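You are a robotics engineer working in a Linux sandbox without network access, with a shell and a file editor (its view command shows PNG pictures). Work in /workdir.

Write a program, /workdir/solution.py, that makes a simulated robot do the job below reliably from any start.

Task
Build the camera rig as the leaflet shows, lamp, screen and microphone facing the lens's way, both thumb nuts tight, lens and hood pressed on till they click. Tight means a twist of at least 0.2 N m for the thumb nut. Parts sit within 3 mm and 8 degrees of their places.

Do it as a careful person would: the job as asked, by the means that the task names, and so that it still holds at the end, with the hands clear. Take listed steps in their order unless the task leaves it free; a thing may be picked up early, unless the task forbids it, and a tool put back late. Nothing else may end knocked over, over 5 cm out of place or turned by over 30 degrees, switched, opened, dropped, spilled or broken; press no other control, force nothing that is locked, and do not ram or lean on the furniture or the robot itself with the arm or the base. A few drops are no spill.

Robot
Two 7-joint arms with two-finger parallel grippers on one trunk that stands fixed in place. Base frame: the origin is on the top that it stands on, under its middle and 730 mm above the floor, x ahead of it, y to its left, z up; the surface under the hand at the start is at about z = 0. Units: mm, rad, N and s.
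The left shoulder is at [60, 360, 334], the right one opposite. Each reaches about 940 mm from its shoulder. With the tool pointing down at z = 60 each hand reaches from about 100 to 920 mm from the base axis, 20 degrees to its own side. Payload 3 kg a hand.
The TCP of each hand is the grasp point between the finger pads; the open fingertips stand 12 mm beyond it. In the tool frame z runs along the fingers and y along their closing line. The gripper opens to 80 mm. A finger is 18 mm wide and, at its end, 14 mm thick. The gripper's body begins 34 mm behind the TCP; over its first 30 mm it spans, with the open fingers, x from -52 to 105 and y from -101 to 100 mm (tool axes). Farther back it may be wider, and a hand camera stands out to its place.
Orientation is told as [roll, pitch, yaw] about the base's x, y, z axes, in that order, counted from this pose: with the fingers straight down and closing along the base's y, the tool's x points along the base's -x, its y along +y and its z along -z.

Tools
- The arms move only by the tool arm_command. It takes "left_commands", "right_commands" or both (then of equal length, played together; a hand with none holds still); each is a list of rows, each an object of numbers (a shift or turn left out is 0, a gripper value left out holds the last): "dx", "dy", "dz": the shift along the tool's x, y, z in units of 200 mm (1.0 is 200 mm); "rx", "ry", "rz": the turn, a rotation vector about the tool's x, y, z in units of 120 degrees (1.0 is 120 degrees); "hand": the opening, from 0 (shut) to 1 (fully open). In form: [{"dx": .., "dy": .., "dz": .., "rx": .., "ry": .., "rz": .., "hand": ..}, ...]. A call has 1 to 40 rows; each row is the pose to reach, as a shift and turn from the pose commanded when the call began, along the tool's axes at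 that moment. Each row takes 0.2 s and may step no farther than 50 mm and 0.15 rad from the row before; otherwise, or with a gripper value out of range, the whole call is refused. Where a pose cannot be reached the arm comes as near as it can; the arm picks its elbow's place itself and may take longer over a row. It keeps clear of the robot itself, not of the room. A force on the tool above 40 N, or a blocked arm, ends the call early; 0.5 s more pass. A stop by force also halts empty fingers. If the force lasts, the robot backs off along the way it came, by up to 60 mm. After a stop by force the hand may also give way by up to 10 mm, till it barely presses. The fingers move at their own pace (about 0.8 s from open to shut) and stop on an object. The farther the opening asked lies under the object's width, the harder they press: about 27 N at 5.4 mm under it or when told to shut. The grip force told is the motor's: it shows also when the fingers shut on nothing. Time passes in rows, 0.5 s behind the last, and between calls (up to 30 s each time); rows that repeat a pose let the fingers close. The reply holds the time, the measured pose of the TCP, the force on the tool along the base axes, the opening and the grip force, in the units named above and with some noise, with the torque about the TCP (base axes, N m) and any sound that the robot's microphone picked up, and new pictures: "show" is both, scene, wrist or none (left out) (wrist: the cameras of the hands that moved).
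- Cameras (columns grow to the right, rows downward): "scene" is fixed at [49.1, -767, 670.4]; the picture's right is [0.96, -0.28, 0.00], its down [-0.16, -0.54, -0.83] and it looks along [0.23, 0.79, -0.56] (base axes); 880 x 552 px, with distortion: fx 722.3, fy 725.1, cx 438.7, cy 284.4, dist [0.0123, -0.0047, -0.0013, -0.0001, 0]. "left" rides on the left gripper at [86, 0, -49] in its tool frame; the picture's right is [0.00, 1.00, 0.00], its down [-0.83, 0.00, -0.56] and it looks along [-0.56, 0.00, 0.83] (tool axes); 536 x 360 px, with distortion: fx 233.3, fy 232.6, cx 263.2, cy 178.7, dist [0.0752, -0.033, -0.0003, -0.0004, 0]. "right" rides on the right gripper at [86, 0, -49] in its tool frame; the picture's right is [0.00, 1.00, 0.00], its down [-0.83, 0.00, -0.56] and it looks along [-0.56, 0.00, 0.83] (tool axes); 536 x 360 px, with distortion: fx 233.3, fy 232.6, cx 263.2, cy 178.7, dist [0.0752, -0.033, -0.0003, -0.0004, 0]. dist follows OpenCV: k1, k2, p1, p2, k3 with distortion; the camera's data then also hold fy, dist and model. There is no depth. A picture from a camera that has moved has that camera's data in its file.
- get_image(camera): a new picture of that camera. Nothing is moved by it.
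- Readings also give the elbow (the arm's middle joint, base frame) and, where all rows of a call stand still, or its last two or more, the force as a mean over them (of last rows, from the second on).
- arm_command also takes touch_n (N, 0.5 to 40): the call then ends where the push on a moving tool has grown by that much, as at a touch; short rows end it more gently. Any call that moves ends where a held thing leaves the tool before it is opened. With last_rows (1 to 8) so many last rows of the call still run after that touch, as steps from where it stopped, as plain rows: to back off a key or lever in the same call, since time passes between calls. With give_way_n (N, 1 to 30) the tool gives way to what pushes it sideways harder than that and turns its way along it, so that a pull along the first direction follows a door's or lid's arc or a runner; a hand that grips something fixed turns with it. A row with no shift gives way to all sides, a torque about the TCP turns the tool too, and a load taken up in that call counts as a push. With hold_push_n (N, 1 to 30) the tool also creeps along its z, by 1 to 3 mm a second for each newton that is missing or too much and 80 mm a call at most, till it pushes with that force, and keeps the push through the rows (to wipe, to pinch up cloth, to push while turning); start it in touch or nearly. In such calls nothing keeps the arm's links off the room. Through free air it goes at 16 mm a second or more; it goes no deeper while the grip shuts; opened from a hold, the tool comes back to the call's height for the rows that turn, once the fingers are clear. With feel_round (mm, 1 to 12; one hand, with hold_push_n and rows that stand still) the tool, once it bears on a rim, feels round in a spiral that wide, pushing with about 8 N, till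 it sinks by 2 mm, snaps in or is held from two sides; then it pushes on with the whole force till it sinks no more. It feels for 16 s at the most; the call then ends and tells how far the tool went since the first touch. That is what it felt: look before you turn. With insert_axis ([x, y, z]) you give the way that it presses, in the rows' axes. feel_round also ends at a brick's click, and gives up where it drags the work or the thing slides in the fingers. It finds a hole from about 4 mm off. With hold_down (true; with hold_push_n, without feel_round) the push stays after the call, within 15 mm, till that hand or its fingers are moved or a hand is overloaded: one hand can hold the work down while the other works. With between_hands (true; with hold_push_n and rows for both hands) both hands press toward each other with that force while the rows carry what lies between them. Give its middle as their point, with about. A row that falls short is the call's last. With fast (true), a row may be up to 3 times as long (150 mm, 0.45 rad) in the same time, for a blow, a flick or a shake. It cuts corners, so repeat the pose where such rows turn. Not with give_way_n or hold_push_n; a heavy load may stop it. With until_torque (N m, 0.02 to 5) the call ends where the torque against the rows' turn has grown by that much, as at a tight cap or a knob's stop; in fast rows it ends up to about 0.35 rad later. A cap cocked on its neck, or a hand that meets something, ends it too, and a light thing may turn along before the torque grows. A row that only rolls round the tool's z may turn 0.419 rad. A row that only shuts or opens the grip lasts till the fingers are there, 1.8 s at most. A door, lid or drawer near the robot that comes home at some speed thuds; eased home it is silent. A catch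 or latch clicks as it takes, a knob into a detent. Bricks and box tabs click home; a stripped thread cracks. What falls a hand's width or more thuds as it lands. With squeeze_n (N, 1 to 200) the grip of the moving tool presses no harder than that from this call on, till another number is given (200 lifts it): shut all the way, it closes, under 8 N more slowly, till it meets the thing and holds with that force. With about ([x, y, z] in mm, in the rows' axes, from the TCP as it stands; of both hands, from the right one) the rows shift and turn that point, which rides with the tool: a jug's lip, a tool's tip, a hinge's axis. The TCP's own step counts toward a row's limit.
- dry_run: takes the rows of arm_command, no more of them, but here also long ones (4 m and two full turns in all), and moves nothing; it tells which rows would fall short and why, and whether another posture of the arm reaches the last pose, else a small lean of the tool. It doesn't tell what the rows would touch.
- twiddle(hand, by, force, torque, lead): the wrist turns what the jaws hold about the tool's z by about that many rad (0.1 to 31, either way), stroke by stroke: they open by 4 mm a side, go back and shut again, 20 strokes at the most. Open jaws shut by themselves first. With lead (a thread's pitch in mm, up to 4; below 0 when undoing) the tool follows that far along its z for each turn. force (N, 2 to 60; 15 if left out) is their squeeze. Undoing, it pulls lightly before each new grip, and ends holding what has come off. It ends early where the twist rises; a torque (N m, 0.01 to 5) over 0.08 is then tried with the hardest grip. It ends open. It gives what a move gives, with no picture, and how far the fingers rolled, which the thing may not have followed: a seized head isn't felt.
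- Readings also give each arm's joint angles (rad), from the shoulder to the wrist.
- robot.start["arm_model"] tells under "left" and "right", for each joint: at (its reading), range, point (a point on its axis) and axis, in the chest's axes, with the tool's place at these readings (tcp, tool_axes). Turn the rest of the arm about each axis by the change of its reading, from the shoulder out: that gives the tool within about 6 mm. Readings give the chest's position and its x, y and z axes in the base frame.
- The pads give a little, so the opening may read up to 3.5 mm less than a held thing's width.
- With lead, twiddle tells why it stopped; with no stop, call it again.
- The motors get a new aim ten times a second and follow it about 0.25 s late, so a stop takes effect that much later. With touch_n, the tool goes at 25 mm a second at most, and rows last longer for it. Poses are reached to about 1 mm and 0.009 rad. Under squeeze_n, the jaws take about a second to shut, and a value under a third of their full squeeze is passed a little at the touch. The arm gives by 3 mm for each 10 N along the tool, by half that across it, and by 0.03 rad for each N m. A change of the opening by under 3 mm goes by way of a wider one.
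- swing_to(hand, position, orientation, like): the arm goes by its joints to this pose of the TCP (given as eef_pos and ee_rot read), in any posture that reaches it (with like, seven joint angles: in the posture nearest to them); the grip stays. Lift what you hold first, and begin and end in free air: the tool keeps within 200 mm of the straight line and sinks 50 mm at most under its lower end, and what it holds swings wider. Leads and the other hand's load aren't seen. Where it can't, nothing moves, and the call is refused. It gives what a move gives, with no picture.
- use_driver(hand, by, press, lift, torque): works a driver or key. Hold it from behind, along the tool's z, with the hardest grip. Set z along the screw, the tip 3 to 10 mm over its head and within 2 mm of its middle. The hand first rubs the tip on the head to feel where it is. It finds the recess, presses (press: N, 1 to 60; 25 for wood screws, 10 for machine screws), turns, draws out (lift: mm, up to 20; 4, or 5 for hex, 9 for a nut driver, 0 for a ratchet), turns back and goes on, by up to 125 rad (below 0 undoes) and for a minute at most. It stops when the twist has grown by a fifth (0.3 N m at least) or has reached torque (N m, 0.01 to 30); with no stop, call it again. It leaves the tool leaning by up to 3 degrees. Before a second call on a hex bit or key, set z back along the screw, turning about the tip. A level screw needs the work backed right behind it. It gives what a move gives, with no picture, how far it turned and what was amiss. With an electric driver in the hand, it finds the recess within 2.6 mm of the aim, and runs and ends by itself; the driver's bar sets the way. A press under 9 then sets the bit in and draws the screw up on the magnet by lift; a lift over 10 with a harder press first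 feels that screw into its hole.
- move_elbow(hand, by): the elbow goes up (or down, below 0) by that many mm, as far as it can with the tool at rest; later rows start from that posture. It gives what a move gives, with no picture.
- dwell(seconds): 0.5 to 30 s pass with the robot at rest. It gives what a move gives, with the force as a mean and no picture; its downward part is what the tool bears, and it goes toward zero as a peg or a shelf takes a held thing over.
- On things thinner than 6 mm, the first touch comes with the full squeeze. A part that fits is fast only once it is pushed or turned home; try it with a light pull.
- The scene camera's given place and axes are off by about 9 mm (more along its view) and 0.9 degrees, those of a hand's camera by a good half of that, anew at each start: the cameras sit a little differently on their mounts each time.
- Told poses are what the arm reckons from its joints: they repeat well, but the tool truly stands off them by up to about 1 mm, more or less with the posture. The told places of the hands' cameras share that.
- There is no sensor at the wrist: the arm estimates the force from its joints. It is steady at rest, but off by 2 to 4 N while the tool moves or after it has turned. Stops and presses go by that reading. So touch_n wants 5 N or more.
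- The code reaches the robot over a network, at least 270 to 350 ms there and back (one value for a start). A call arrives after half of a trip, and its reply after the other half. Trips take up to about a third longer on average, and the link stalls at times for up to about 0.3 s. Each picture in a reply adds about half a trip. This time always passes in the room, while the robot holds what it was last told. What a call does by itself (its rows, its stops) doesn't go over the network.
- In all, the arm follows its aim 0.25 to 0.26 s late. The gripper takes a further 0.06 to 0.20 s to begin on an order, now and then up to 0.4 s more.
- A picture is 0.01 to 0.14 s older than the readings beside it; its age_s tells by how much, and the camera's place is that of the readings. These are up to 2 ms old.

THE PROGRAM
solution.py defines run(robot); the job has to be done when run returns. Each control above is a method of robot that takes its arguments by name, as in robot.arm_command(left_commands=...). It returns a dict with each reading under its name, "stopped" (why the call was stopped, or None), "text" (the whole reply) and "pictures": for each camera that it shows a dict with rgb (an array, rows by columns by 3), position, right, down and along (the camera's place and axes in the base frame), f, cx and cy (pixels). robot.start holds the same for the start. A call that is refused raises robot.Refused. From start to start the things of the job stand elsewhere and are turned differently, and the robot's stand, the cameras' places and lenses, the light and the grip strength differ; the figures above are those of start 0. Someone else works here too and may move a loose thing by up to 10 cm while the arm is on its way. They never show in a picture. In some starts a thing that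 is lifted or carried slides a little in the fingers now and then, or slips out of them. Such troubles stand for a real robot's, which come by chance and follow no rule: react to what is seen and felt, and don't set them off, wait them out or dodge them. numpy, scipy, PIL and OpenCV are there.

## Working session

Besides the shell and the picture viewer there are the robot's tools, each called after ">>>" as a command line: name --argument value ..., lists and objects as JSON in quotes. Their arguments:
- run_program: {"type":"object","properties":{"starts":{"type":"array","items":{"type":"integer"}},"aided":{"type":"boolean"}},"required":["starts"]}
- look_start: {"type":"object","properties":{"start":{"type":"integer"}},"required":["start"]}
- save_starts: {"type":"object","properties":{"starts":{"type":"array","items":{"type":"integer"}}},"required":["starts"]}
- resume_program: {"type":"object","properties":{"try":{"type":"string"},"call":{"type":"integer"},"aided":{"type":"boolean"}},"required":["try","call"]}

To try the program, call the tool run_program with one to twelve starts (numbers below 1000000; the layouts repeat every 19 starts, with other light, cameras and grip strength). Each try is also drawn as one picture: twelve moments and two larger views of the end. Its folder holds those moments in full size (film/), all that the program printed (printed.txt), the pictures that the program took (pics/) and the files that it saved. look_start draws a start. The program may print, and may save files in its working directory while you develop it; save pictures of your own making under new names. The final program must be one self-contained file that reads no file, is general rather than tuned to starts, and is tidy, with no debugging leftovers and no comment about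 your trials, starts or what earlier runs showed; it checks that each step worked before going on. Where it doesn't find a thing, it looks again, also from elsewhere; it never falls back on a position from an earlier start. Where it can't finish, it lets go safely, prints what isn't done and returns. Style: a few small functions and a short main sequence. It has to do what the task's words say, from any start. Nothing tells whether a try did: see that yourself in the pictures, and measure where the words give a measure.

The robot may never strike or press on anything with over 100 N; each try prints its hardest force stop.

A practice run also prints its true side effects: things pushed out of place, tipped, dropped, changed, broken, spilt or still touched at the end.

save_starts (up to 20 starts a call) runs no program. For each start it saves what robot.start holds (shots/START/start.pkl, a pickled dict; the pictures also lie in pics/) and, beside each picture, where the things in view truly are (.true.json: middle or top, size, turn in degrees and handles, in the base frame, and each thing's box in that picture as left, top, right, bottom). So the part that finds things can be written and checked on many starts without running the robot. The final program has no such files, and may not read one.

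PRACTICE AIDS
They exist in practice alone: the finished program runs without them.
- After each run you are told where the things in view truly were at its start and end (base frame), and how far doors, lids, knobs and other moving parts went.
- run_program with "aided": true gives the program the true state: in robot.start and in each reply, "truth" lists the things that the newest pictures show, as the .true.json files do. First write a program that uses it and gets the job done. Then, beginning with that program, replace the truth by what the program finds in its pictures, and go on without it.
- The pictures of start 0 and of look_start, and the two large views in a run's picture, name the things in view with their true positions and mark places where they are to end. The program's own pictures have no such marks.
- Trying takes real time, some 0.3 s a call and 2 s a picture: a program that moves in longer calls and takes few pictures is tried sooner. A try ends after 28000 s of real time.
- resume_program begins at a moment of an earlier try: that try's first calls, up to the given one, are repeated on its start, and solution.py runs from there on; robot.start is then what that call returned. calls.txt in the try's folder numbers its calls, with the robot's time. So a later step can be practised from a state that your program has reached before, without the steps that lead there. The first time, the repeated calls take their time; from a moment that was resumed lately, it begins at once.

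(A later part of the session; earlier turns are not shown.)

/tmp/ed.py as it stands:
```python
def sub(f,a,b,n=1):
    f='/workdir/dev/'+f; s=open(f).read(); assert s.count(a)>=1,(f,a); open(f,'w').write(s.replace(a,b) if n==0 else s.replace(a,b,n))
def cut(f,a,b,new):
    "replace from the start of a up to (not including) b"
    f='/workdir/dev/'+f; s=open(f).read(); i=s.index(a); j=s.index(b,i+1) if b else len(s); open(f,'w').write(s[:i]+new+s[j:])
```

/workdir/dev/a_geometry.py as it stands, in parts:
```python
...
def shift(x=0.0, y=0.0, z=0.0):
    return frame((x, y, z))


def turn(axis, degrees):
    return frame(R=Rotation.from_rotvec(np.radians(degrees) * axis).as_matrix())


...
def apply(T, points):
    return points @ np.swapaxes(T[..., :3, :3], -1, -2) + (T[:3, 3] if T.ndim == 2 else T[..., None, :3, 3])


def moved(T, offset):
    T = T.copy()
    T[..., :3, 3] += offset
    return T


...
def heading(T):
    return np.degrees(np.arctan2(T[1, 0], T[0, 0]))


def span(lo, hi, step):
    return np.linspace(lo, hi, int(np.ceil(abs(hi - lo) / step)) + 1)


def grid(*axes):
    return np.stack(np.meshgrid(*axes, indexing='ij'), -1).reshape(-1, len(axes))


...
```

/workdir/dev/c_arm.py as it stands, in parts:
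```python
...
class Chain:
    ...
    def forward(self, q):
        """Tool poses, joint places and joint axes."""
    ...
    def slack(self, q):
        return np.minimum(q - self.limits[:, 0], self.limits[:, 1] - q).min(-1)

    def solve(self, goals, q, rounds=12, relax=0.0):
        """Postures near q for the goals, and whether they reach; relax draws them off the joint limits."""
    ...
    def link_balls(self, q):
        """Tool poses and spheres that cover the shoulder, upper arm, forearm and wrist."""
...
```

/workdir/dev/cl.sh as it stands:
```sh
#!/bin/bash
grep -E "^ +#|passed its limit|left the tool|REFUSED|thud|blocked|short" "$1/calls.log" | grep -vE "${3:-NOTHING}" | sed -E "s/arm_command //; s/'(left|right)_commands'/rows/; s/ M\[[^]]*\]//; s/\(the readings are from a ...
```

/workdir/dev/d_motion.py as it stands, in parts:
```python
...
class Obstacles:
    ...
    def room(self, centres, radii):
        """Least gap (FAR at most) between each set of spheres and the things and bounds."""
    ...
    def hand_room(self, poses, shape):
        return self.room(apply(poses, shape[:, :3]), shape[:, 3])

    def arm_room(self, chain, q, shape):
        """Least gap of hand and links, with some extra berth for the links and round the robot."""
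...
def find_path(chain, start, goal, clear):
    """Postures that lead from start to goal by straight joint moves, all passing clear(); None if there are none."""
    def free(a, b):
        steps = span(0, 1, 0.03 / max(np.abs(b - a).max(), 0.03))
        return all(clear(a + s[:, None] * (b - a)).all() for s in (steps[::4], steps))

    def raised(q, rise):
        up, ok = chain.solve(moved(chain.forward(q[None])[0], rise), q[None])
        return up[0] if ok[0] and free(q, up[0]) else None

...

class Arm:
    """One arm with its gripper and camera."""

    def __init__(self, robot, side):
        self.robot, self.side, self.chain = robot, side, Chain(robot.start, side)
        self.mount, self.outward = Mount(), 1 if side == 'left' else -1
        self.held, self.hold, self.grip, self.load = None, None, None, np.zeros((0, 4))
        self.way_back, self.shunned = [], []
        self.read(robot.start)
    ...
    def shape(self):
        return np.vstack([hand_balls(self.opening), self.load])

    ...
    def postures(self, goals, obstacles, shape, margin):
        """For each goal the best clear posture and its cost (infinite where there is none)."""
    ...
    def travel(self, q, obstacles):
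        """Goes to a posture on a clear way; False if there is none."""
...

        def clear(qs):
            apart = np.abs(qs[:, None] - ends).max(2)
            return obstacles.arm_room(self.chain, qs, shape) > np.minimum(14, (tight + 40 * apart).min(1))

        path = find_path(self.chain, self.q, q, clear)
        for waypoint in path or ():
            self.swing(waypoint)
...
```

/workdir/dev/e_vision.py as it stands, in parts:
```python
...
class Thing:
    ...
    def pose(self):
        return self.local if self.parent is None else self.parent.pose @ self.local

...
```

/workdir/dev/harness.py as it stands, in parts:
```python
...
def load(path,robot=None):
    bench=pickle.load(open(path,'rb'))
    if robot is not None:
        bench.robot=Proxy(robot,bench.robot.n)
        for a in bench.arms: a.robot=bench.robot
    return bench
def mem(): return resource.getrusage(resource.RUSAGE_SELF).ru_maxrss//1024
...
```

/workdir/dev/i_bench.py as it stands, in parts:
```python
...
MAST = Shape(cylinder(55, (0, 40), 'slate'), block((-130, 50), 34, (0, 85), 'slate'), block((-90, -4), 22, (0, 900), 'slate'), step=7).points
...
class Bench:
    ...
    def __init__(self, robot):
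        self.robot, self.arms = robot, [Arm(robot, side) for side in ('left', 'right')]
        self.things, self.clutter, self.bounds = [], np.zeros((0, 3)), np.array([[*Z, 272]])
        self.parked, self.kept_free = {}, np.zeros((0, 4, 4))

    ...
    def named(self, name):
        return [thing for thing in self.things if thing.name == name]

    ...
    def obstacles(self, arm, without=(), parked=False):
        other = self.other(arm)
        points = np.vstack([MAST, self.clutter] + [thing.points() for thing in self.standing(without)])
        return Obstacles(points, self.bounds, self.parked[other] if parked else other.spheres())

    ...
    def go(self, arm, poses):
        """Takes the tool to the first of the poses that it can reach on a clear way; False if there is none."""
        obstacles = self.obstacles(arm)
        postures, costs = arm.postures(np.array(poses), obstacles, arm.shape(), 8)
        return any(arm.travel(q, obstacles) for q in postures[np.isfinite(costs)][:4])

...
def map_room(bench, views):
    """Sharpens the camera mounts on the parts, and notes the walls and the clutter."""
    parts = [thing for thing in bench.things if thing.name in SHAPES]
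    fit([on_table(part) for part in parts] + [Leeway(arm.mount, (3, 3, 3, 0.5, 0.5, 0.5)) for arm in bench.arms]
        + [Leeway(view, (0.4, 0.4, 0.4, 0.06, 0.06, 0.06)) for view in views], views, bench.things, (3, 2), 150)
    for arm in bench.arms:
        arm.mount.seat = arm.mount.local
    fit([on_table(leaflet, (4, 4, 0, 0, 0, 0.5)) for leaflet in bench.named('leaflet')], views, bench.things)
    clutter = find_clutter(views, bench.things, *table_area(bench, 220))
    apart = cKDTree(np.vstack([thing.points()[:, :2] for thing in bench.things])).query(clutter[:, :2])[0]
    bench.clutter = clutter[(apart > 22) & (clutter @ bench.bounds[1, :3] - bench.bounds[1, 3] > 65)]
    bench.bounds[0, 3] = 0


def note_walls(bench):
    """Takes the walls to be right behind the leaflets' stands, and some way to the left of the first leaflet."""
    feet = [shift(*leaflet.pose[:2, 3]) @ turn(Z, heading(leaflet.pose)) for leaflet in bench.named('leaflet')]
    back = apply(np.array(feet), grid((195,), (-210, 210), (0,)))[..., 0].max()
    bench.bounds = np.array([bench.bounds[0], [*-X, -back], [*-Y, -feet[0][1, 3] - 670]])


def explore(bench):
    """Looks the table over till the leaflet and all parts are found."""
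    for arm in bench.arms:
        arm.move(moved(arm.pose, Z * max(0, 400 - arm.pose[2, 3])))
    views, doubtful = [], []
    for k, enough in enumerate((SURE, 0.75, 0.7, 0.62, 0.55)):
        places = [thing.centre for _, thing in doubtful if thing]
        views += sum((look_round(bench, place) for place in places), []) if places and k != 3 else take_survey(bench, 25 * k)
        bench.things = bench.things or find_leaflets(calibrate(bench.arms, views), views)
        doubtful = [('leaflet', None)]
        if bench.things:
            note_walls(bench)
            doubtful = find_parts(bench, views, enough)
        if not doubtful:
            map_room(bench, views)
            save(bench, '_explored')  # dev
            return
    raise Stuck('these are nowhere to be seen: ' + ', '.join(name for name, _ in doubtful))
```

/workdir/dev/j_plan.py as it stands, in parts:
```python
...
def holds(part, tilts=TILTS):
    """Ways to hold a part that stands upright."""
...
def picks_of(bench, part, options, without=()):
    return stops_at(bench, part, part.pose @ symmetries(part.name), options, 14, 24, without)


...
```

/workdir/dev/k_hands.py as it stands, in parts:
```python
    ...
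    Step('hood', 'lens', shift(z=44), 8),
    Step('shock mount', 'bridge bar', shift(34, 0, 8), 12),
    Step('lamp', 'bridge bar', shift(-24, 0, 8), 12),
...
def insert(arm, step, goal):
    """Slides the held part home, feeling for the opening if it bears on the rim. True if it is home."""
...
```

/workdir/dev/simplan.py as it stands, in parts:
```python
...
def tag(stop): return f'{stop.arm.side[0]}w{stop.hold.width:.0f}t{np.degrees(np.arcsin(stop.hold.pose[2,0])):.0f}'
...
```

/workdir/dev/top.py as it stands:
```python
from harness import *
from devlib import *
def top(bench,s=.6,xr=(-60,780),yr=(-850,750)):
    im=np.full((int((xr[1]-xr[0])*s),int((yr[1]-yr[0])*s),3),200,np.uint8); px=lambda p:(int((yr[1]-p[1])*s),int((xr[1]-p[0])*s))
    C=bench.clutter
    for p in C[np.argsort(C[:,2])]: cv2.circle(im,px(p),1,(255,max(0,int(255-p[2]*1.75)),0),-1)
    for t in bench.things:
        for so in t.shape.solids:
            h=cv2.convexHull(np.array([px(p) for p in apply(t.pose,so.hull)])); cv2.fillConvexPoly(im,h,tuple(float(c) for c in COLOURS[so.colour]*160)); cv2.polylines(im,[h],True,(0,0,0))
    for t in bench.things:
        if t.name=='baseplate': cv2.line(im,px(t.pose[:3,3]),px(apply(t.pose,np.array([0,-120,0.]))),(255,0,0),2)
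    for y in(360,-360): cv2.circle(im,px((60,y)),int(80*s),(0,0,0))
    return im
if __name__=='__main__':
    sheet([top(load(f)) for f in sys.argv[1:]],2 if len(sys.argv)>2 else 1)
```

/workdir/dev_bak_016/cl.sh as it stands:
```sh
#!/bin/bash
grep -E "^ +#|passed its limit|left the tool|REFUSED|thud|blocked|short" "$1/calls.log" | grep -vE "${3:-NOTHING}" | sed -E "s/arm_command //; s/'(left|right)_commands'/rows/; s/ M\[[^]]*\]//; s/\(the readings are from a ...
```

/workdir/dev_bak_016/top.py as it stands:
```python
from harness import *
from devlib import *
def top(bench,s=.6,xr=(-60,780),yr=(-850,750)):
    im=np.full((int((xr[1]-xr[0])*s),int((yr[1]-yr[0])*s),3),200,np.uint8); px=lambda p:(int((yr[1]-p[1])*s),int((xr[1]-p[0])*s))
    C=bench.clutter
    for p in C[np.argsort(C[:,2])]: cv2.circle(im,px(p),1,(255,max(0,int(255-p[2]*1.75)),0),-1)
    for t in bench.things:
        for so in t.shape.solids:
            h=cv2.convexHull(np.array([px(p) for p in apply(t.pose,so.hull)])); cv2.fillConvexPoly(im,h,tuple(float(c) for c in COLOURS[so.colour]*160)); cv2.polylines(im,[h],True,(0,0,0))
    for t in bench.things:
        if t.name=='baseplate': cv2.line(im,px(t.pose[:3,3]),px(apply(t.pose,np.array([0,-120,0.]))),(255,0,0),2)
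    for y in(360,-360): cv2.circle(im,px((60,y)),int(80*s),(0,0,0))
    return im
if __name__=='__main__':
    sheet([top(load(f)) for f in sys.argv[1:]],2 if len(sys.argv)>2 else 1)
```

```bash
cd /workdir; dev/cl.sh runs/020_start24 170 "^ +# (found)" | awk '/pick filter/{f=1} f' | head -70; echo; dev/cl.sh runs/020_start24 170 "^ +# (rig|off|push|found|seated|close-up|opening|grip|twiddled|on rod)" | grep -B2 -A2 '!!!!!' | head -40
```

```text
===== pick filter right w3 tilt 24 cost 0.5
close-up filter [0.9] [-0.23 -1.31 0.09]
opening 2.00 3
grip [0.42, 0.36, 0.29, 0.58] [-5.94 10.81 4.56]
!!!!! the filter has slid in the fingers
grip [0.68, 0.77, 0.39, 0.35] [-2.02 -1.29 -2.8 ]
rig [0.72 0 0.92 0 0 0.79 0.87 0 0.66 0.49 0.81 0 0 0.77 0.68 0.87 0.83] base [-0.2 0 0.2 0 0 0 ] mount [0.3 0 0.4 0 0 0 ] [0.2 0 -0.1 0.1 0 0 ]
rig [0.7 0 0.84 0 0 0.78 0.88 0.55 0.69 0 0.8 0 0 0.77 0.58 0.87 0.59] base [0.4 0.3 0 0 0 0.1] mount [0.3 0.3 0.1 0 -0.1 0 ] [0.5 0 0.1 0.1 0.4 0 ]
off [-1.5 -0.2 0.2 0.1 0.2 -1 ]
rig [0.7 0 0.86 0 0 0.77 0.88 0.54 0.67 0 0.84 0 0 0.77 0.55 0.87 0.33] base [0.1 0 0 0 0 0 ] mount [0.3 0.4 0 0 -0.1 0 ] [0.5 0 0.2 -0.3 0.7 -0.2]
off [-0.8 0 -0.2 0.5 0.5 0.1]
push 27 [-0.2 -0.5 27.7 0.1 0 0 ] 
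push 3 [-0.4 -0.6 20.9 -0.1 0.3 0.1] TOUCH 
push -9 [0.6 -1.4 20.2 -0.2 0.2 0 ] TOUCH 
grip [0.84, 0.78, 0.55, 0.5] [-1.63 -1.16 -2.47]
rig [0.71 0 0.9 0 0 0.77 0.88 0 0.71 0 0.78 0 0 0.78 0.6 0.86 0.84] base [-0.3 0.2 0.1 0 0 -0.1] mount [0.4 0.2 0.3 0 -0.1 0 ] [0.5 0 0 -0.1 0.3 -0.1]
rig [0.69 0 0.9 0 0 0.78 0.88 0.52 0.69 0 0.77 0 0 0.76 0.49 0.88 0.81] base [0.6 0 0.1 0 0 0 ] mount [0.4 0.4 0.2 0 -0.1 0 ] [0.7 0 0.2 -0.2 0.7 -0.1]
off [-1.3 1.4 -0.3 0.4 0.1 -0.4]
push 27 [0.1 1 26.9 0.3 -0.2 0 ] 
push 3 [-0.1 0.6 20 0.3 -0.2 0 ] TOUCH 
push -9 [0.4 0.4 19.1 0.1 0.1 0 ] TOUCH 
grip [0.84, 0.8, 0.56, 0.57] [-1.19 -0.96 -1.79]
rig [0.69 0 0.9 0 0 0.78 0.88 0 0.71 0 0.78 0 0 0.79 0.61 0.86 0.85] base [-0.1 0.1 0.2 0 0 0 ] mount [0.4 0.6 0.4 0 0 0 ] [1 0 0.3 -0.2 1 -0.1]
rig [0.68 0 0.89 0 0 0.77 0.88 0.62 0.69 0 0.78 0 0 0.77 0.54 0.87 0.77] base [0.2 0 0 0 0 0 ] mount [0.3 0.6 0.2 0 0 0 ] [0.9 0 0.2 -0.2 0.7 -0.1]
off [0.1 1.1 -0.2 0.3 -0.5 0 ]
push 27 [-0.1 0.6 27 0.3 -0.5 0 ] 
push 3 [0.1 0.1 18.8 0.2 -0.3 -0.1] TOUCH 
push -9 [0 -0.4 17.5 0 0.1 0 ] TOUCH 
!!!!! the filter does not go on
grip [0.79, 0.79, 0.69, 0.53] [-1.38 -1.06 -2.02]
rig [0.71 0 0.91 0 0 0.78 0.87 0 0.67 0.48 0.77 0 0 0.79 0.69 0.86 0.79] base [-0.5 -0.3 0.1 0 0 -0.1] mount [0.3 0.4 0.4 0 -0.1 0 ] [0.7 0 0.1 -0.1 0.7 -0.1]
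rig [0.71 0 0.9 0 0 0.77 0.88 0.59 0.72 0 0.78 0 0 0.77 0.6 0.86 0.25] base [-0.6 0 0.1 0 0 0.1] mount [0 0.1 0.2 0 0 0 ] [0.2 0 0.1 0 0.1 0 ]
off [1.3 -0.6 0.4 -0.3 -0.8 -0.7]
push 27 [0.2 -0.1 26.3 0.1 0.1 -0.3] 
push 3 [0.7 -1.1 17.6 0.1 0.1 -0.3] TOUCH 
push -9 [0.2 -1.1 17.4 0.1 0.1 -0.3] TOUCH 
grip [0.81, 0.75, 0.59, 0.64] [-1.32 -0.99 -1.94]
rig [0.7 0 0.89 0 0 0.78 0.87 0 0.7 0 0.73 0 0 0.77 0.58 0.87 0.82] base [0.7 0.1 0.1 0 0 -0.1] mount [0.3 0.5 0.4 0 0 0 ] [0.8 0 0.2 0 0.7 0 ]
rig [0.69 0 0.83 0 0 0.78 0.88 0.62 0.71 0 0.73 0 0 0.77 0.57 0.87 0.72] base [-0.4 0.1 0.2 0 0 0.1] mount [0.4 0.4 0.4 0 0 0 ] [0.7 0 0.1 0 0.5 0 ]
off [-0.3 0.7 0.2 0 -0.3 -0.2]
push 27 [-0.1 0.7 26.8 0 -0.3 0.3] 
push 3 [0.5 0.1 17.6 -0.1 -0.5 0.3] TOUCH 
push -9 [-0.6 0.3 16.8 -0.2 0.3 0.2] TOUCH 
grip [0.81, 0.78, 0.62, 0.7] [-1.26 -1.03 -1.96]
rig [0.68 0 0.89 0 0 0.77 0.88 0 0.71 0 0.76 0 0 0.78 0.61 0.85 0.81] base [0.5 -0.1 0.2 0 0 -0.1] mount [0.3 0.4 0.5 0 0 0 ] [0.8 0 0.2 0 0.7 0 ]
rig [0.68 0 0.9 0 0 0.76 0.87 0.56 0.68 0 0.77 0 0 0.76 0.61 0.87 0.73] base [0.1 0.1 0 0 0 0.1] mount [0.3 0.4 0.2 0 0 0 ] [0.7 0 0.1 0.1 0.5 0 ]
off [1.3 0.9 -0.1 0 -0.8 0.2]
push 27 [0.1 0.2 27 0.1 -0.3 0.3] 
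push 3 [0.6 0.7 16.8 0 -0.4 0.2] TOUCH 
push -9 [0.4 0.1 16 0.1 -0.3 0.3] TOUCH 
!!!!! the filter does not go on
grip [0.71, 0.69, 0.56, 0.57] [-1.53 -1.14 -2.3 ]
rig [0.68 0 0.85 0 0 0.72 0.33 0.83 0.64 0 0.83 0 0 0.81 0.75 0.88 0.7 ] base [-2.6 0.3 -0.1 0 0 0.1] mount [0.4 0.3 0 -0.1 0 0 ] [0.5 0 0.1 0.1 0.4 0 ]
rig [0.67 0 0.91 0 0 0.74 0 0.84 0.71 0 0.77 0 0 0.83 0.69 0.88 0.61] base [0 -0.8 -0.1 0 0 -0.2] mount [0.9 0.5 0 -0.1 0 0 ] [0.7 0 0.1 -0.1 0.6 -0.1]
off [-0.9 -0.4 -0.2 0.2 0.1 -0.6]
push 27 [-0.3 0.4 27.4 0.2 0.1 0 ] 
push 3 [0.2 1.2 16.1 0.2 0.1 0 ] TOUCH 
push -9 [0.3 1.2 16 0.2 0.1 0.1] TOUCH 
grip [0.59, 0.59, 0.37, 0.3] [-0.21 0.75 1.19]
rig [0.69 0 0.89 0 0 0.73 0 0.84 0.73 0 0.72 0 0 0.82 0.71 0.87 0.55] base [0.5 -0.5 -0.1 0 0 0 ] mount [1 0.1 -0.1 0 0.1 0 ] [0.1 0 0.1 0.6 0.1 0 ]
rig [0.67 0 0.89 0 0 0.72 0 0.84 0.71 0 0.77 0 0 0.82 0.71 0.88 0.53] base [-0.2 -0.1 0 0 0 0 ] mount [1.1 0.4 0 0 0 0 ] [0.5 0 0.1 0.3 0.5 -0.1]
off [-1.6 -0.7 -0.2 -0.1 0.4 0 ]
rig [0.67 0 0.87 0 0 0.73 0 0.83 0.66 0 0.76 0 0 0.82 0.68 0.88 0.55] base [0 0.1 0 0 0 -0.1] mount [1.2 0.4 0.2 -0.1 0 0 ] [0.6 0 0.1 -0.2 0.6 -0.1]
off [-1.5 -0.2 0 0.2 0.1 -0.3]
push 27 [-0.4 -1 26.3 -0.1 -0.1 0 ] 
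push 3 [-0.6 -1 15.9 -0.1 -0.1 0 ] TOUCH 
push -9 [-0.2 -0.4 15 0 0.3 0 ] TOUCH 
grip [0.46, 0.42, 0.32, 0.27] [0.22 0.94 1.74]
rig [0.69 0 0.9 0 0 0.74 0 0.83 0.7 0 0.73 0 0 0.83 0.69 0.88 0.48] base [-0.3 0.1 0 0 0 -0.1] mount [1 0.3 0.1 -0.1 0.1 0 ] [0.5 0 0.2 0.4 0.6 0 ]
rig [0.67 0 0.89 0 0 0.74 0 0.84 0.68 0 0.76 0 0 0.82 0.7 0.89 0.54] base [0 0.4 -0.1 0 0 -0.1] mount [0.8 0.6 0 -0.1 0 0 ] [0.8 0 0.3 -0.1 0.9 -0.1]

===== pick thumb nut right w27 tilt -0 cost 0.6
256 t502 swing_to {hand: right, position: [457.99, -80.98, 161.39]} -> [275.3 64.6 100.3] F[0.8 -0.5 1 ] o0.0 g21.5 stopped : the held thing left the tool{stopped (right 
!!!!! the right arm does not get through
!!!!! the thumb nut is not where it was
look again thumb nut 0.80 [277.48 73.17 0 ]
===== pick thumb nut right w27 tilt -0 cost 0.5
--
===== pick microphone left w19 tilt -0 cost 0.3
===== pick filter right w3 tilt 24 cost 0.5
!!!!! the filter has slid in the fingers
!!!!! the filter does not go on
!!!!! the filter does not go on
!!!!! the filter does not go on
put down [0.1 0.5 -4.6 0.1 -0.1 0 ]
!!!!! the filter is not where it was
look again filter 0.30 [299.22 -196.46 0 ]
look again filter 0.34 [319.79 -216.66 0 ]
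```

```bash
cd /workdir; cat /tmp/sh2.py; awk '/pick filter/{f=1} f' runs/020_start24/calls.log | grep -E "get_image|!!!!|push" | head -16 | cut -c1-100;  awk '/pick filter/{f=1} f' runs/020_start24/calls.log | grep -E "^[0-9]+ t" | head -32 | cut -c1-210
```

```text
import sys; sys.path.insert(0,'/workdir/dev')
from replay import *
# usage: sh2.py run:n:name ...   zoomed overlay on one thing
ims=[]
for a in sys.argv[1:]:
    r,n,name=a.split(':'); s=Shot(r if '_' in r else '016_start'+r,int(n))
    t=s.held if name=='held' else min((t for t in s.things if t.name.startswith(name)),key=lambda t:np.linalg.norm(t.centre-s.arm.pose[:3,3]))
    im=overlay(s.view,[t],s.things,half=max(t.shape.radius*1.1,32),n=400); cv2.putText(im,a,(3,14),0,.5,(255,0,0),1); ims.append(im)
sheet(ims,3)
482 get_image {'camera': 'right'}
488 get_image {'camera': 'right'}
      # !!!!! the filter has slid in the fingers
495 get_image {'camera': 'right'}
498 get_image {'camera': 'right'}
500 get_image {'camera': 'right'}
      # push 27 [-0.2 -0.5 27.7  0.1  0.   0. ]  
      # push 3 [-0.4 -0.6 20.9 -0.1  0.3  0.1] TOUCH 
      # push -9 [ 0.6 -1.4 20.2 -0.2  0.2  0. ] TOUCH 
506 get_image {'camera': 'right'}
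508 get_image {'camera': 'right'}
      # push 27 [ 0.1  1.  26.9  0.3 -0.2  0. ]  
      # push 3 [-0.1  0.6 20.   0.3 -0.2  0. ] TOUCH 
      # push -9 [ 0.4  0.4 19.1  0.1  0.1 -0. ] TOUCH 
514 get_image {'camera': 'right'}
516 get_image {'camera': 'right'}
478 t1322 arm_command {'right_commands': 1} -> [ 330.2 -429.8  479.9] F[ 1.4 -3.4 -0.5] M[ 0.5  -0.16  0.23] o16.5 g0.0  
479 t1326 swing_to {'hand': 'left', 'position': [330.0, 430.0, 480.0]} -> [330.2 429.5 480. ] F[-1.2 -1.7  0.5] M[-0.08 -0.18 -0.16] o25.7 g0.1  
480 t1328 swing_to {'hand': 'right', 'position': [486.07, -328.51, 120.28]} -> [ 486.4 -328.2  120.1] F[ 2.7 -2.8  0.6] M[ 0.36 -0.18  0.24] o16.5 g0.2  
481 t1330 arm_command {'right_commands': 1} -> [ 486.5 -328.2  120.1] F[ 3.  -2.8  0. ] M[ 0.37 -0.19  0.26] o16.5 g0.0  
483 t1334 arm_command {'right_commands': 12, 'touch_n': 9} -> [ 480.2 -306.7   69.5] F[0.7 0.6 1.2] M[-0.18  0.09  0.11] o16.5 g0.1  
484 t1335 arm_command {'right_commands': 1} -> [ 479.9 -306.    69.3] F[0.3 0.4 0.5] M[-0.06  0.1   0.05] o2.0 g32.1  
485 t1336 arm_command {'right_commands': 3} -> [ 479.1 -306.3   92.8] F[ 0.1 -0.4 -1.8] M[ 0.15  0.09 -0.06] o2.0 g32.2  
486 t1339 swing_to {'hand': 'right', 'position': [478.71, -306.36, 233.0]} -> [ 478.8 -306.1  232.5] F[ 0.6  0.  -1.2] M[0.12 0.1  0.08] o2.0 g32.1  
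487 t1341 swing_to {'hand': 'right', 'position': [357.98, 0.82, 249.27]} -> [358.4   0.2 249. ] F[-0.4  1.1 -0.3] M[-0.09  0.19  0.1 ] o2.0 g31.8  
489 t1344 arm_command {'right_commands': 2} -> [358.4   1.2 249.2] F[-0.8  0.7 -1.1] M[-0.09  0.05 -0.06] o2.0 g31.9  
490 t1346 swing_to {'hand': 'right', 'position': [358.54, 1.35, 309.59]} -> [359.    1.5 310.2] F[ 0.2  0.3 -1.9] M[0.06 0.09 0.04] o2.0 g32.2  
491 t1348 swing_to {'hand': 'right', 'position': [350.35, -1.38, 292.15]} -> [350.1  -1.  291.8] F[-1.5  0.9  1.6] M[-0.07  0.01  0.06] o2.0 g32.2  
492 t1350 swing_to {'hand': 'right', 'position': [348.02, -4.05, 277.52]} -> [348.2  -3.9 277.4] F[-3.4 -0.2  1.4] M[ 0.04  0.01 -0.05] o2.0 g32.3  
493 t1352 swing_to {'hand': 'right', 'position': [351.16, -3.98, 267.05]} -> [351.4  -3.8 266.8] F[-5.4 -0.7  1. ] M[-0.1  -0.14  0.13] o2.0 g31.4  
494 t1354 swing_to {'hand': 'right', 'position': [357.63, 1.1, 261.45]} -> [357.5   1.7 261.6] F[-5.5 -2.  -0.4] M[0.06 0.01 0.16] o2.0 g32.0  
496 t1356 arm_command {'right_commands': 1} -> [358.1   1.6 243. ] F[-6.  -1.2  0.4] M[-0.05 -0.05  0.12] o2.0 g32.2  
497 t1358 arm_command {'right_commands': 3, 'touch_n': 9} -> [359.8  -0.9 232.9] F[1.9 0.8 1. ] M[-0.07  0.14 -0.09] o2.0 g32.1  
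499 t1360 arm_command {'right_commands': 1, 'touch_n': 9} -> [359.4   0.4 232.7] F[ 0.6  0.  -0.5] M[ 0.02 -0.02 -0.02] o2.0 g32.2  
501 t1363 arm_command {'right_commands': 1, 'touch_n': 9} -> [359.2   0.4 232.4] F[-0.3 -1.3 -1. ] M[ 0.08 -0.02 -0.01] o2.0 g32.3  
502 t1365 arm_command {'right_commands': 9, 'touch_n': 6} -> [359.2   0.3 224.6] F[-0.3  1.8  2. ] M[0.06 0.07 0.09] o2.0 g32.4  
503 t1367 arm_command {'right_commands': 9, 'touch_n': 8} -> [359.    0.4 217.8] F[ 0.8 -0.3  0.2] M[-0.07  0.02 -0.07] o2.0 g32.4 stopped in row 5 (right hand): the force on the tool changed by as much as was 
504 t1370 arm_command {'right_commands': 30, 'touch_n': 12} -> [359.1   1.4 217.1] F[-0.5  1.5  0.8] M[-0.15 -0.02  0.06] o2.0 g31.8 stopped in row 8 (right hand): the force on the tool changed by as much as wa
505 t1372 arm_command {'right_commands': 6} -> [357.3   0.2 243. ] F[-0.3  1.  -2.6] M[-0.1  -0.03 -0.1 ] o2.0 g31.6  
507 t1375 arm_command {'right_commands': 3, 'touch_n': 9} -> [358.   -1.1 232.6] F[-0.3 -1.5  0.7] M[-0.03 -0.02  0.21] o2.0 g31.9  
509 t1377 arm_command {'right_commands': 1, 'touch_n': 9} -> [358.   -0.3 232.8] F[ 1.2 -0.2  1.8] M[ 0.11  0.17 -0.1 ] o2.0 g31.2  
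510 t1380 arm_command {'right_commands': 9, 'touch_n': 6} -> [357.7  -0.1 223.8] F[0.8 0.  0.5] M[0.08 0.12 0.17] o2.0 g31.8  
511 t1382 arm_command {'right_commands': 8, 'touch_n': 8} -> [358.1   0.  216.9] F[ 0.   0.9 -2.5] M[-0.36 -0.1  -0.31] o2.0 g32.1 stopped in row 5 (right hand): the force on the tool changed by as much as was 
512 t1385 arm_command {'right_commands': 30, 'touch_n': 12} -> [357.5   0.5 216. ] F[1.2 0.1 1.3] M[0.2  0.12 0.06] o2.0 g32.1 stopped in row 8 (right hand): the force on the tool changed by as much as was aske
513 t1387 arm_command {'right_commands': 6} -> [357.6   0.1 243.8] F[0.3 0.3 0. ] M[ 0.21 -0.1  -0.18] o2.0 g31.7  
515 t1390 arm_command {'right_commands': 3, 'touch_n': 9} -> [357.5  -0.7 232.7] F[-0.8  0.   0.7] M[-0.05  0.03  0.14] o2.0 g32.1  
517 t1392 arm_command {'right_commands': 1, 'touch_n': 9} -> [357.6  -0.8 233. ] F[0.2 0.  0.2] M[ 0.    0.03 -0.01] o2.0 g31.8  
518 t1395 arm_command {'right_commands': 10, 'touch_n': 6} -> [358.   -0.6 223.9] F[0.4 2.2 1.1] M[-0.17 -0.08  0.04] o2.0 g32.3  
```

```bash
cd /workdir; python /tmp/sh2.py 020_start24:482:filter 020_start24:488:held 020_start24:495:held 020_start24:500:held 020_start24:508:held 020_start24:516:held
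```

```text
(no output)
```

View /workdir/v/a.png

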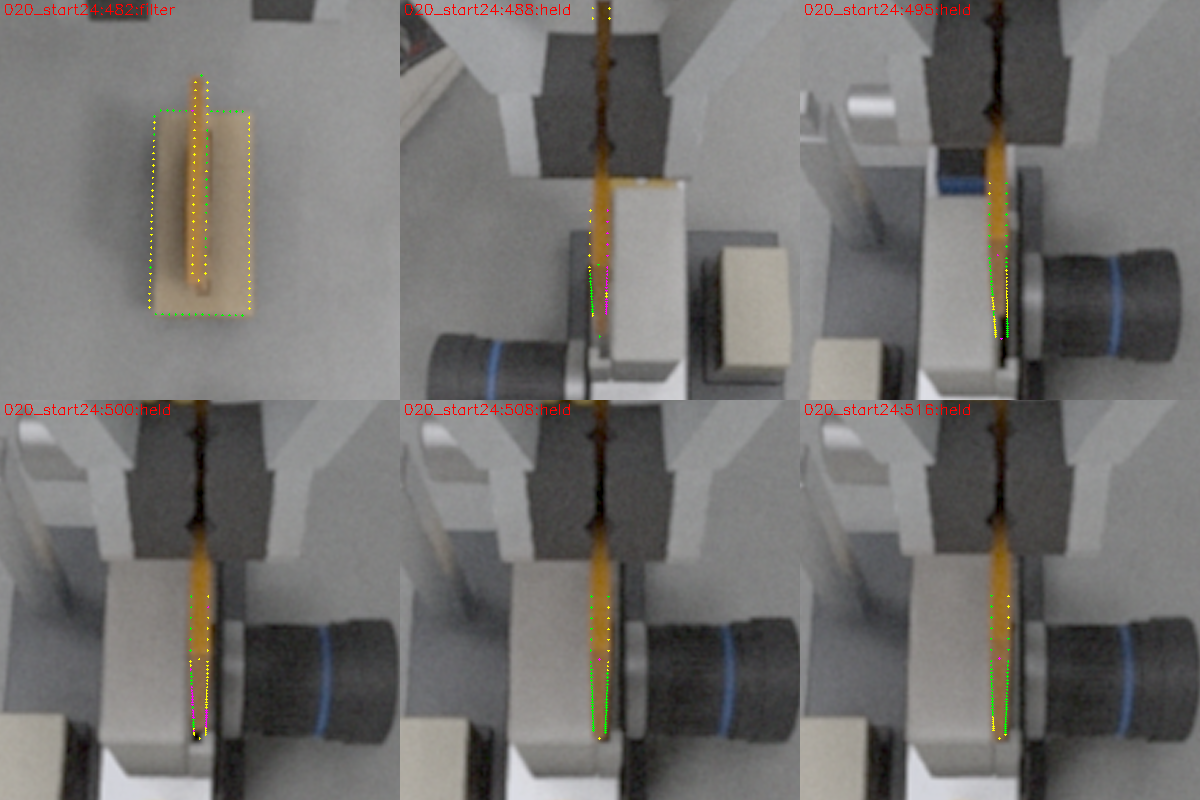

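```bash
cd /workdir; ls runs/020_start22/ck* runs/020_start19/ck* | tail -50 | xargs -n1 basename | tr '\n' ' '; cat runs/020_start22/printed.txt; cat > /tmp/p1.py <<'E'
import sys; sys.path.insert(0,'/workdir/dev')
from simplan import *
b=load(glob.glob('/workdir/runs/020_start22/ck_*_12.pkl')[0]); part=b.named('shock mount')[0]; print(part.pose[:3,3],heading(part.pose))
P=sorted(picks_of(b,part,holds(part)),key=lambda s:s.cost)
for st in P[:4]:
    arm=st.arm; arm.opening=st.opening; ob=b.obstacles(arm,parked=True); q=st.postures[1]; sh=arm.shape()
    T,links=arm.chain.link_balls(q[None]); print(tag(st),st.cost,'way',st.empty.round(),'tool z',T[0,:3,2].round(2),T[0,:3,3].round(),'q',q.round(2),'room',ob.arm_room(arm.chain,q[None],sh),'hand',ob.hand_room(T,sh),'links',ob.room(links[:,3:,:3],links[0,3:,3]), 'start',arm.q.round(2))
    for rise in ((0,0,30),(0, 0, 60), (0, 0, 140), (-70, 0, 110), (0, 0, 240), (-120, 0, 200)):
        up,ok=arm.chain.solve(moved(T,rise),q[None]); qs=q+span(0,1,.1)[:,None]*(up[0]-q); print('   ',rise,ok,ob.arm_room(arm.chain,qs,sh).round())
E
python /tmp/p1.py; cd dev; python top.py ../runs/020_start22/ck_*_12.pkl ../runs/020_start19/ck_*_end.pkl
```

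```text
ck_0152_hover.pkl ck_0164_hover.pkl ck_0175_hover.pkl ck_0184_hover.pkl ck_0213_hover.pkl ck_0227_4.pkl ck_0241_hover.pkl ck_0247_5.pkl ck_0261_hover.pkl ck_0267_6.pkl ck_0281_hover.pkl ck_0287_7.pkl ck_0321_hover.pkl ck_0329_hover.pkl ck_0337_hover.pkl ck_0344_8.pkl ck_0358_hover.pkl ck_0368_9.pkl ck_0384_hover.pkl ck_0396_10.pkl ck_0486_hover.pkl ck_0491_11.pkl ck_0536_end.pkl ck_0049_0.pkl ck_0049_explored.pkl ck_0086_hover.pkl ck_0091_1.pkl ck_0107_hover.pkl ck_0113_2.pkl ck_0128_hover.pkl ck_0133_3.pkl ck_0150_hover.pkl ck_0156_4.pkl ck_0171_hover.pkl ck_0177_5.pkl ck_0191_hover.pkl ck_0199_6.pkl ck_0216_hover.pkl ck_0222_7.pkl ck_0239_hover.pkl ck_0245_8.pkl ck_0261_hover.pkl ck_0271_9.pkl ck_0286_hover.pkl ck_0296_10.pkl ck_0313_hover.pkl ck_0318_11.pkl ck_0336_hover.pkl ck_0341_12.pkl ck_0345_end.pkl the right arm finds no clear way; trying again
the right arm finds no clear way; trying again
Stopped, because no hand gets at the shock mount. Not fitted: shock mount, lamp, microphone, filter, windscreen, monitor.
[326.54  54.7    0.  ] 119.82772618342491
rw24t48 1.4993517365395888 way [[-21.  36.  37.]
 [-21.  36.  37.]] tool z [ 0.37 -0.64 -0.67] [305.  93.  54.] q [ 1.24  0.69  0.04  1.86 -0.62  1.3  -0.42] room [18.] hand [29.15] links [30.] start [ 1.38  0.32  0.01  2.72 -2.01  1.17  0.47]
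    (0, 0, 30) [ True] [18. 18. 18. 18. 18. 18. 18. 18. 18. 18. 18.]
    (0, 0, 60) [ True] [18. 18. 18. 18. 18. 18. 18. 18. 16. 13. 11.]
    (0, 0, 140) [ True] [18. 18. 18. 18. 13.  8.  4.  2.  1.  1.  3.]
    (-70, 0, 110) [ True] [ 18.  18.  12.   5.  -7. -18. -29. -39. -49. -58. -65.]
    (0, 0, 240) [ True] [18. 18. 17.  8.  3.  2.  3.  9. 18. 18. 18.]
    (-120, 0, 200) [ True] [ 18.  14.  -1. -22. -40. -57. -69. -74. -71. -62. -54.]
```

View /workdir/v/a.png

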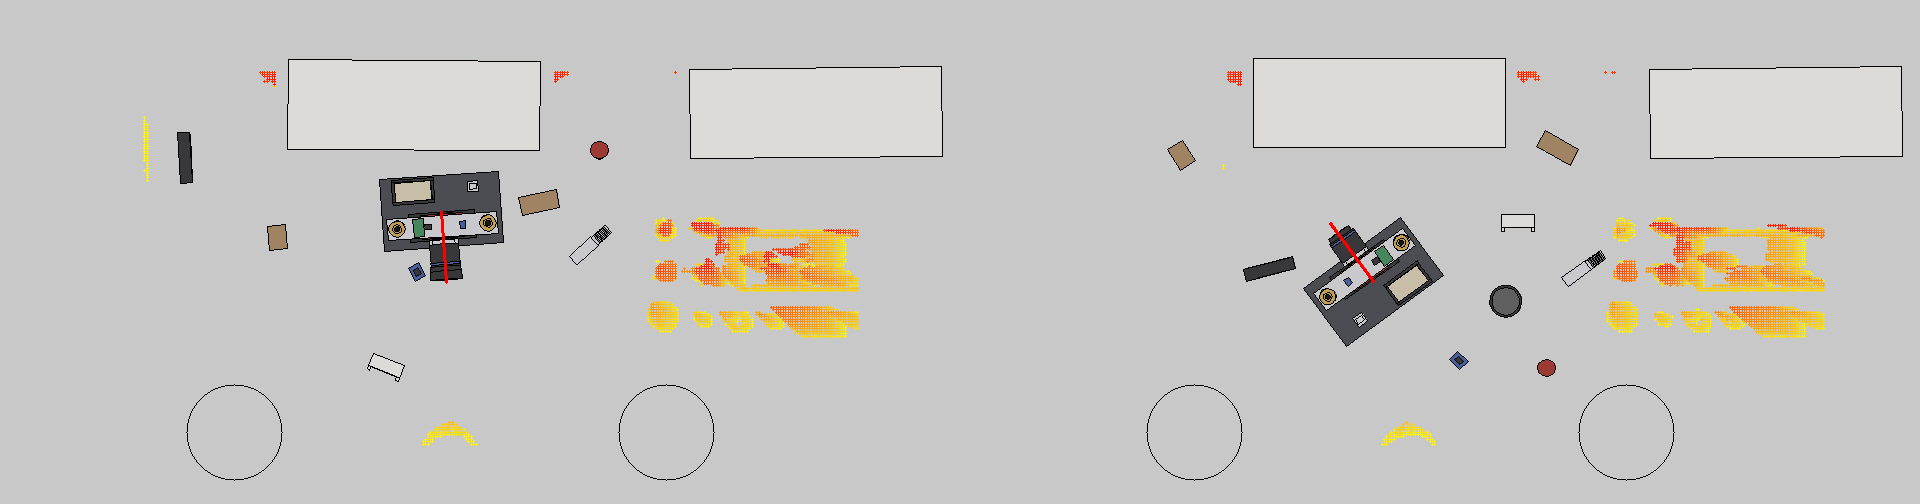

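```bash
cd /workdir; cat > /tmp/e3.py <<'E'
import sys; sys.path.insert(0,'/tmp')
from ed import *
cut('d_motion.py','    def raised(q, rise):','class Arm:','''    def shortened(way):
        k = next(k for k in range(len(way) - 1, 0, -1) if k == 1 or free(way[0], way[k]))
        return [way[k]] + (shortened(way[k:]) if k + 1 < len(way) else [])

    if free(start, goal):
        return [goal]
    trees = [[start]], [[goal]]
    for k in range(500):
        near, far = trees[k % 2], trees[1 - k % 2]
        way, rise = (near[0], 70 * (1 + k // 2) * Z) if k < 8 else (near[RNG.integers(len(near))], RNG.normal(50 * Z, 60))
        q = chain.solve(moved(chain.forward(way[-1][None])[0], rise), way[-1][None], 6)[0][0]
        if k >= 8 and k % 4 > 1:
            q = np.clip(q + 0.3 * (far[RNG.integers(len(far))][-1] - q) + RNG.normal(0, 0.2, 7), *(chain.limits + [0.1, -0.1]).T)
        if chain.slack(q) > 0.05 and clear(q[None])[0] and free(way[-1], q):
            near.append(way + [q])
            for other in sorted(far, key=lambda other: np.abs(other[-1] - q).max() - chain.forward(other[-1][None])[0][0, 2, 3] / 200)[:3]:
                if free(q, other[-1]):
                    return shortened((near[-1] + other[::-1])[::1 - 2 * (k % 2)])
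    return None


''')
sub('d_motion.py','''        def clear(qs):
            apart = np.abs(qs[:, None] - ends).max(2)
            return obstacles.arm_room(self.chain, qs, shape) > np.minimum(14, (tight + 40 * apart).min(1))

        path = find_path(self.chain, self.q, q, clear)
''','''        def clear(margin):
            return lambda qs: obstacles.arm_room(self.chain, qs, shape) > np.minimum(margin, (tight + 3 * margin * np.abs(qs[:, None] - ends).max(2)).min(1))

        path = find_path(self.chain, self.q, q, clear(14)) or find_path(self.chain, self.q, q, clear(6))
''')
cut('i_bench.py','def note_walls(','def explore(','''def note_walls(bench):
    """Takes the back wall to be right behind the leaflets' stands, and the left wall some way from the first leaflet."""
    feet = np.array([shift(*leaflet.pose[:2, 3]) @ turn(Z, heading(leaflet.pose)) for leaflet in bench.named('leaflet')])
    back = max(apply(feet, CHEEKS)[..., 0].max(), (feet[:, 0, 3].min() + 224) * (len(feet) > 1))
    bench.bounds = np.array([bench.bounds[0], [*-X, -back], [*-Y, -feet[0, 1, 3] - 635]])
    bench.stands = apply(feet, CHEEKS).reshape(-1, 3)


''')
sub('i_bench.py',"self.things, self.clutter, self.bounds = [], np.zeros((0, 3)), np.array([[*Z, 272]])","self.things, self.bounds = [], np.array([[*Z, 272]])\n        self.clutter = self.stands = np.zeros((0, 3))")
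sub('i_bench.py',"[MAST, self.clutter]","[MAST, self.clutter, self.stands]")
sub('i_bench.py',"bench.bounds[1, 3] > 65)","bench.bounds[1, 3] > 140)")
sub('g_survey.py',"step=6)\n","step=6)\nCHEEKS = np.array([(148 * up + (1 - up) * back, side, 257 * up) for back, side, up in grid(span(0, 195, 6), (-210, 210), span(0, 1, 0.025))])\n")
sub('harness.py',"    bench=pickle.load(open(path,'rb'))\n","    bench=pickle.load(open(path,'rb'))\n    if not hasattr(bench,'stands'):\n        import i_bench; bench.stands=np.zeros((0,3))\n        if bench.named('leaflet'): i_bench.note_walls(bench); bench.clutter=bench.clutter[bench.clutter[:,0]<-bench.bounds[1,3]-140]\n")
E
python /tmp/e3.py; cat > /tmp/p2.py <<'E'
import sys; sys.path.insert(0,'/workdir/dev')
from simplan import *
Arm.swing=lambda s,q: print('      ->',s.chain.forward(q[None])[0][0,:3,3].round(),q.round(2))
b=load(glob.glob('/workdir/runs/020_start22/ck_*_12.pkl')[0]); part=b.named('shock mount')[0]
for st in sorted(picks_of(b,part,holds(part)),key=lambda s:s.cost)[:2]*2:
    arm=st.arm; arm.opening=st.opening; t0=time.time(); print(tag(st),arm.travel(st.postures[1],b.obstacles(arm,parked=True)),time.time()-t0)
b=load(glob.glob('/workdir/runs/020_start19/ck_*_end.pkl')[0]); arm=b.arms[1]; print(arm.held and arm.held.name,arm.pose[:3,3],arm.q, b.obstacles(arm).arm_room(arm.chain,arm.q[None],arm.shape()))
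t0=time.time(); print(b.go(arm,[shift(330,-430,480)@TOOL_DOWN]),time.time()-t0)
E
python /tmp/p2.py; dev/cl.sh runs/020_start19 150 "^ +# (rig|off|push|found|seated|close-up|opening|grip|twiddled|on rod)" | tail -42 | uniq -c; cat runs/020_start19/printed.txt | tail -3
```

```text
      -> [ 330. -114.  164.] [ 1.05  0.04  0.19  2.84 -1.63  1.3   0.5 ]
      -> [338.  -8. 202.] [ 0.96  0.21  0.19  2.2  -0.65  1.4  -0.43]
      -> [305.  93.  54.] [ 1.24  0.69  0.04  1.86 -0.62  1.3  -0.42]
rw24t48 True 0.5044291019439697
      -> [ 359. -185.  181.] [ 0.93 -0.23 -0.    2.94 -1.56  1.03 -0.32]
      -> [316.  66. 150.] [ 1.21  0.44  0.04  1.99 -0.62  1.39 -0.51]
      -> [305.  93.  54.] [ 1.24  0.69  0.04  1.86 -0.62  1.3  -0.42]
rw24t48 True 0.17875266075134277
None [ 330.  -429.6  479.8] [-0.24 -0.89 -0.01  2.44 -0.01  1.59 -0.25] [18.]
      -> [ 330. -430.  480.] [-0.24 -0.88 -0.01  2.44 -0.01  1.59 -0.25]
True 0.02617168426513672
      1 ===== pick side grip left w27.8 tilt -0 cost 0.1
      1 ===== pick bridge bar left w36 tilt 36 cost 1.0
      1 !!!!! the bridge bar is not where it was
      1 look again bridge bar 1.08 [147.41 95.6 0 ]
      1 ===== pick bridge bar right w36 tilt 12 cost 1.1
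      1 felt [0 -0.2 7.4 0.4 0.1 0.2] row 2 : it sank and bears again, or is held from two sides
      1 ===== pick thumb nut right w27 tilt -0 cost 0.5
      1 ===== pick thumb nut left w27 tilt -0 cost 0.7
      1 ##### tow route [shock mount, lamp]
      1 ##### set aside shock mount 0
      1 ===== pick shock mount left w24 tilt -0 cost 0.8
      1 put down [-0.5 0.1 0.2 0 0.3 -0.2]
      1 ##### set aside lamp 0
      1 ===== pick lamp left w56 tilt -0 cost 0.7
      1 !!!!! the lamp is not where it was
      1 look again lamp 1.07 [330.43 51.52 0 ]
      1 ##### tow route [lamp]
      1 ##### set aside lamp 0
      1 ===== pick lamp right w56 tilt 12 cost 0.4
      1 !!!!! the lamp has slid in the fingers
      1 put down [0 0.1 -3.6 0.2 0 -0.2]
      1 ##### tow route []
      1 ===== tow right [447.91 55.51] 85.74 [324.46 51.69] 129.67
      1 457 t1420 {rows: 9} -> [274.1 72 119.8] F[-4.5 0.8 -1.6] o18.0 g27.9 row 8 : the force on the tool passed its limit at 40 N {stops so far: 1, the hard
      1 ===== pick lens left w48 tilt 48 cost 0.7
      1 ##### tow route []
      1 ===== tow right [343.3 53.95] 128.18 [305.04 65.61] 128.26
      1 ##### set aside hood 8
      1 ===== pick hood right w53.6 tilt 12 cost 0.5
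     10 !!!!! the right arm finds no clear way
      1 524 swing_to {hand: right, position: [416.82, -69.75, 129.5]} REFUSED it found no way there; nothing moved
      1 526 swing_to {hand: right, position: [278.84, -160.16, 41.93]} REFUSED it found no way there; nothing moved
      1 put down [-0.1 -0.9 0.4 0 -0.1 -0.1]
the right arm finds no clear way; trying again
the right arm finds no clear way; trying again
Stopped, because the right arm finds no clear way. Not fitted: hood, shock mount, lamp, microphone, filter, windscreen, monitor.
```

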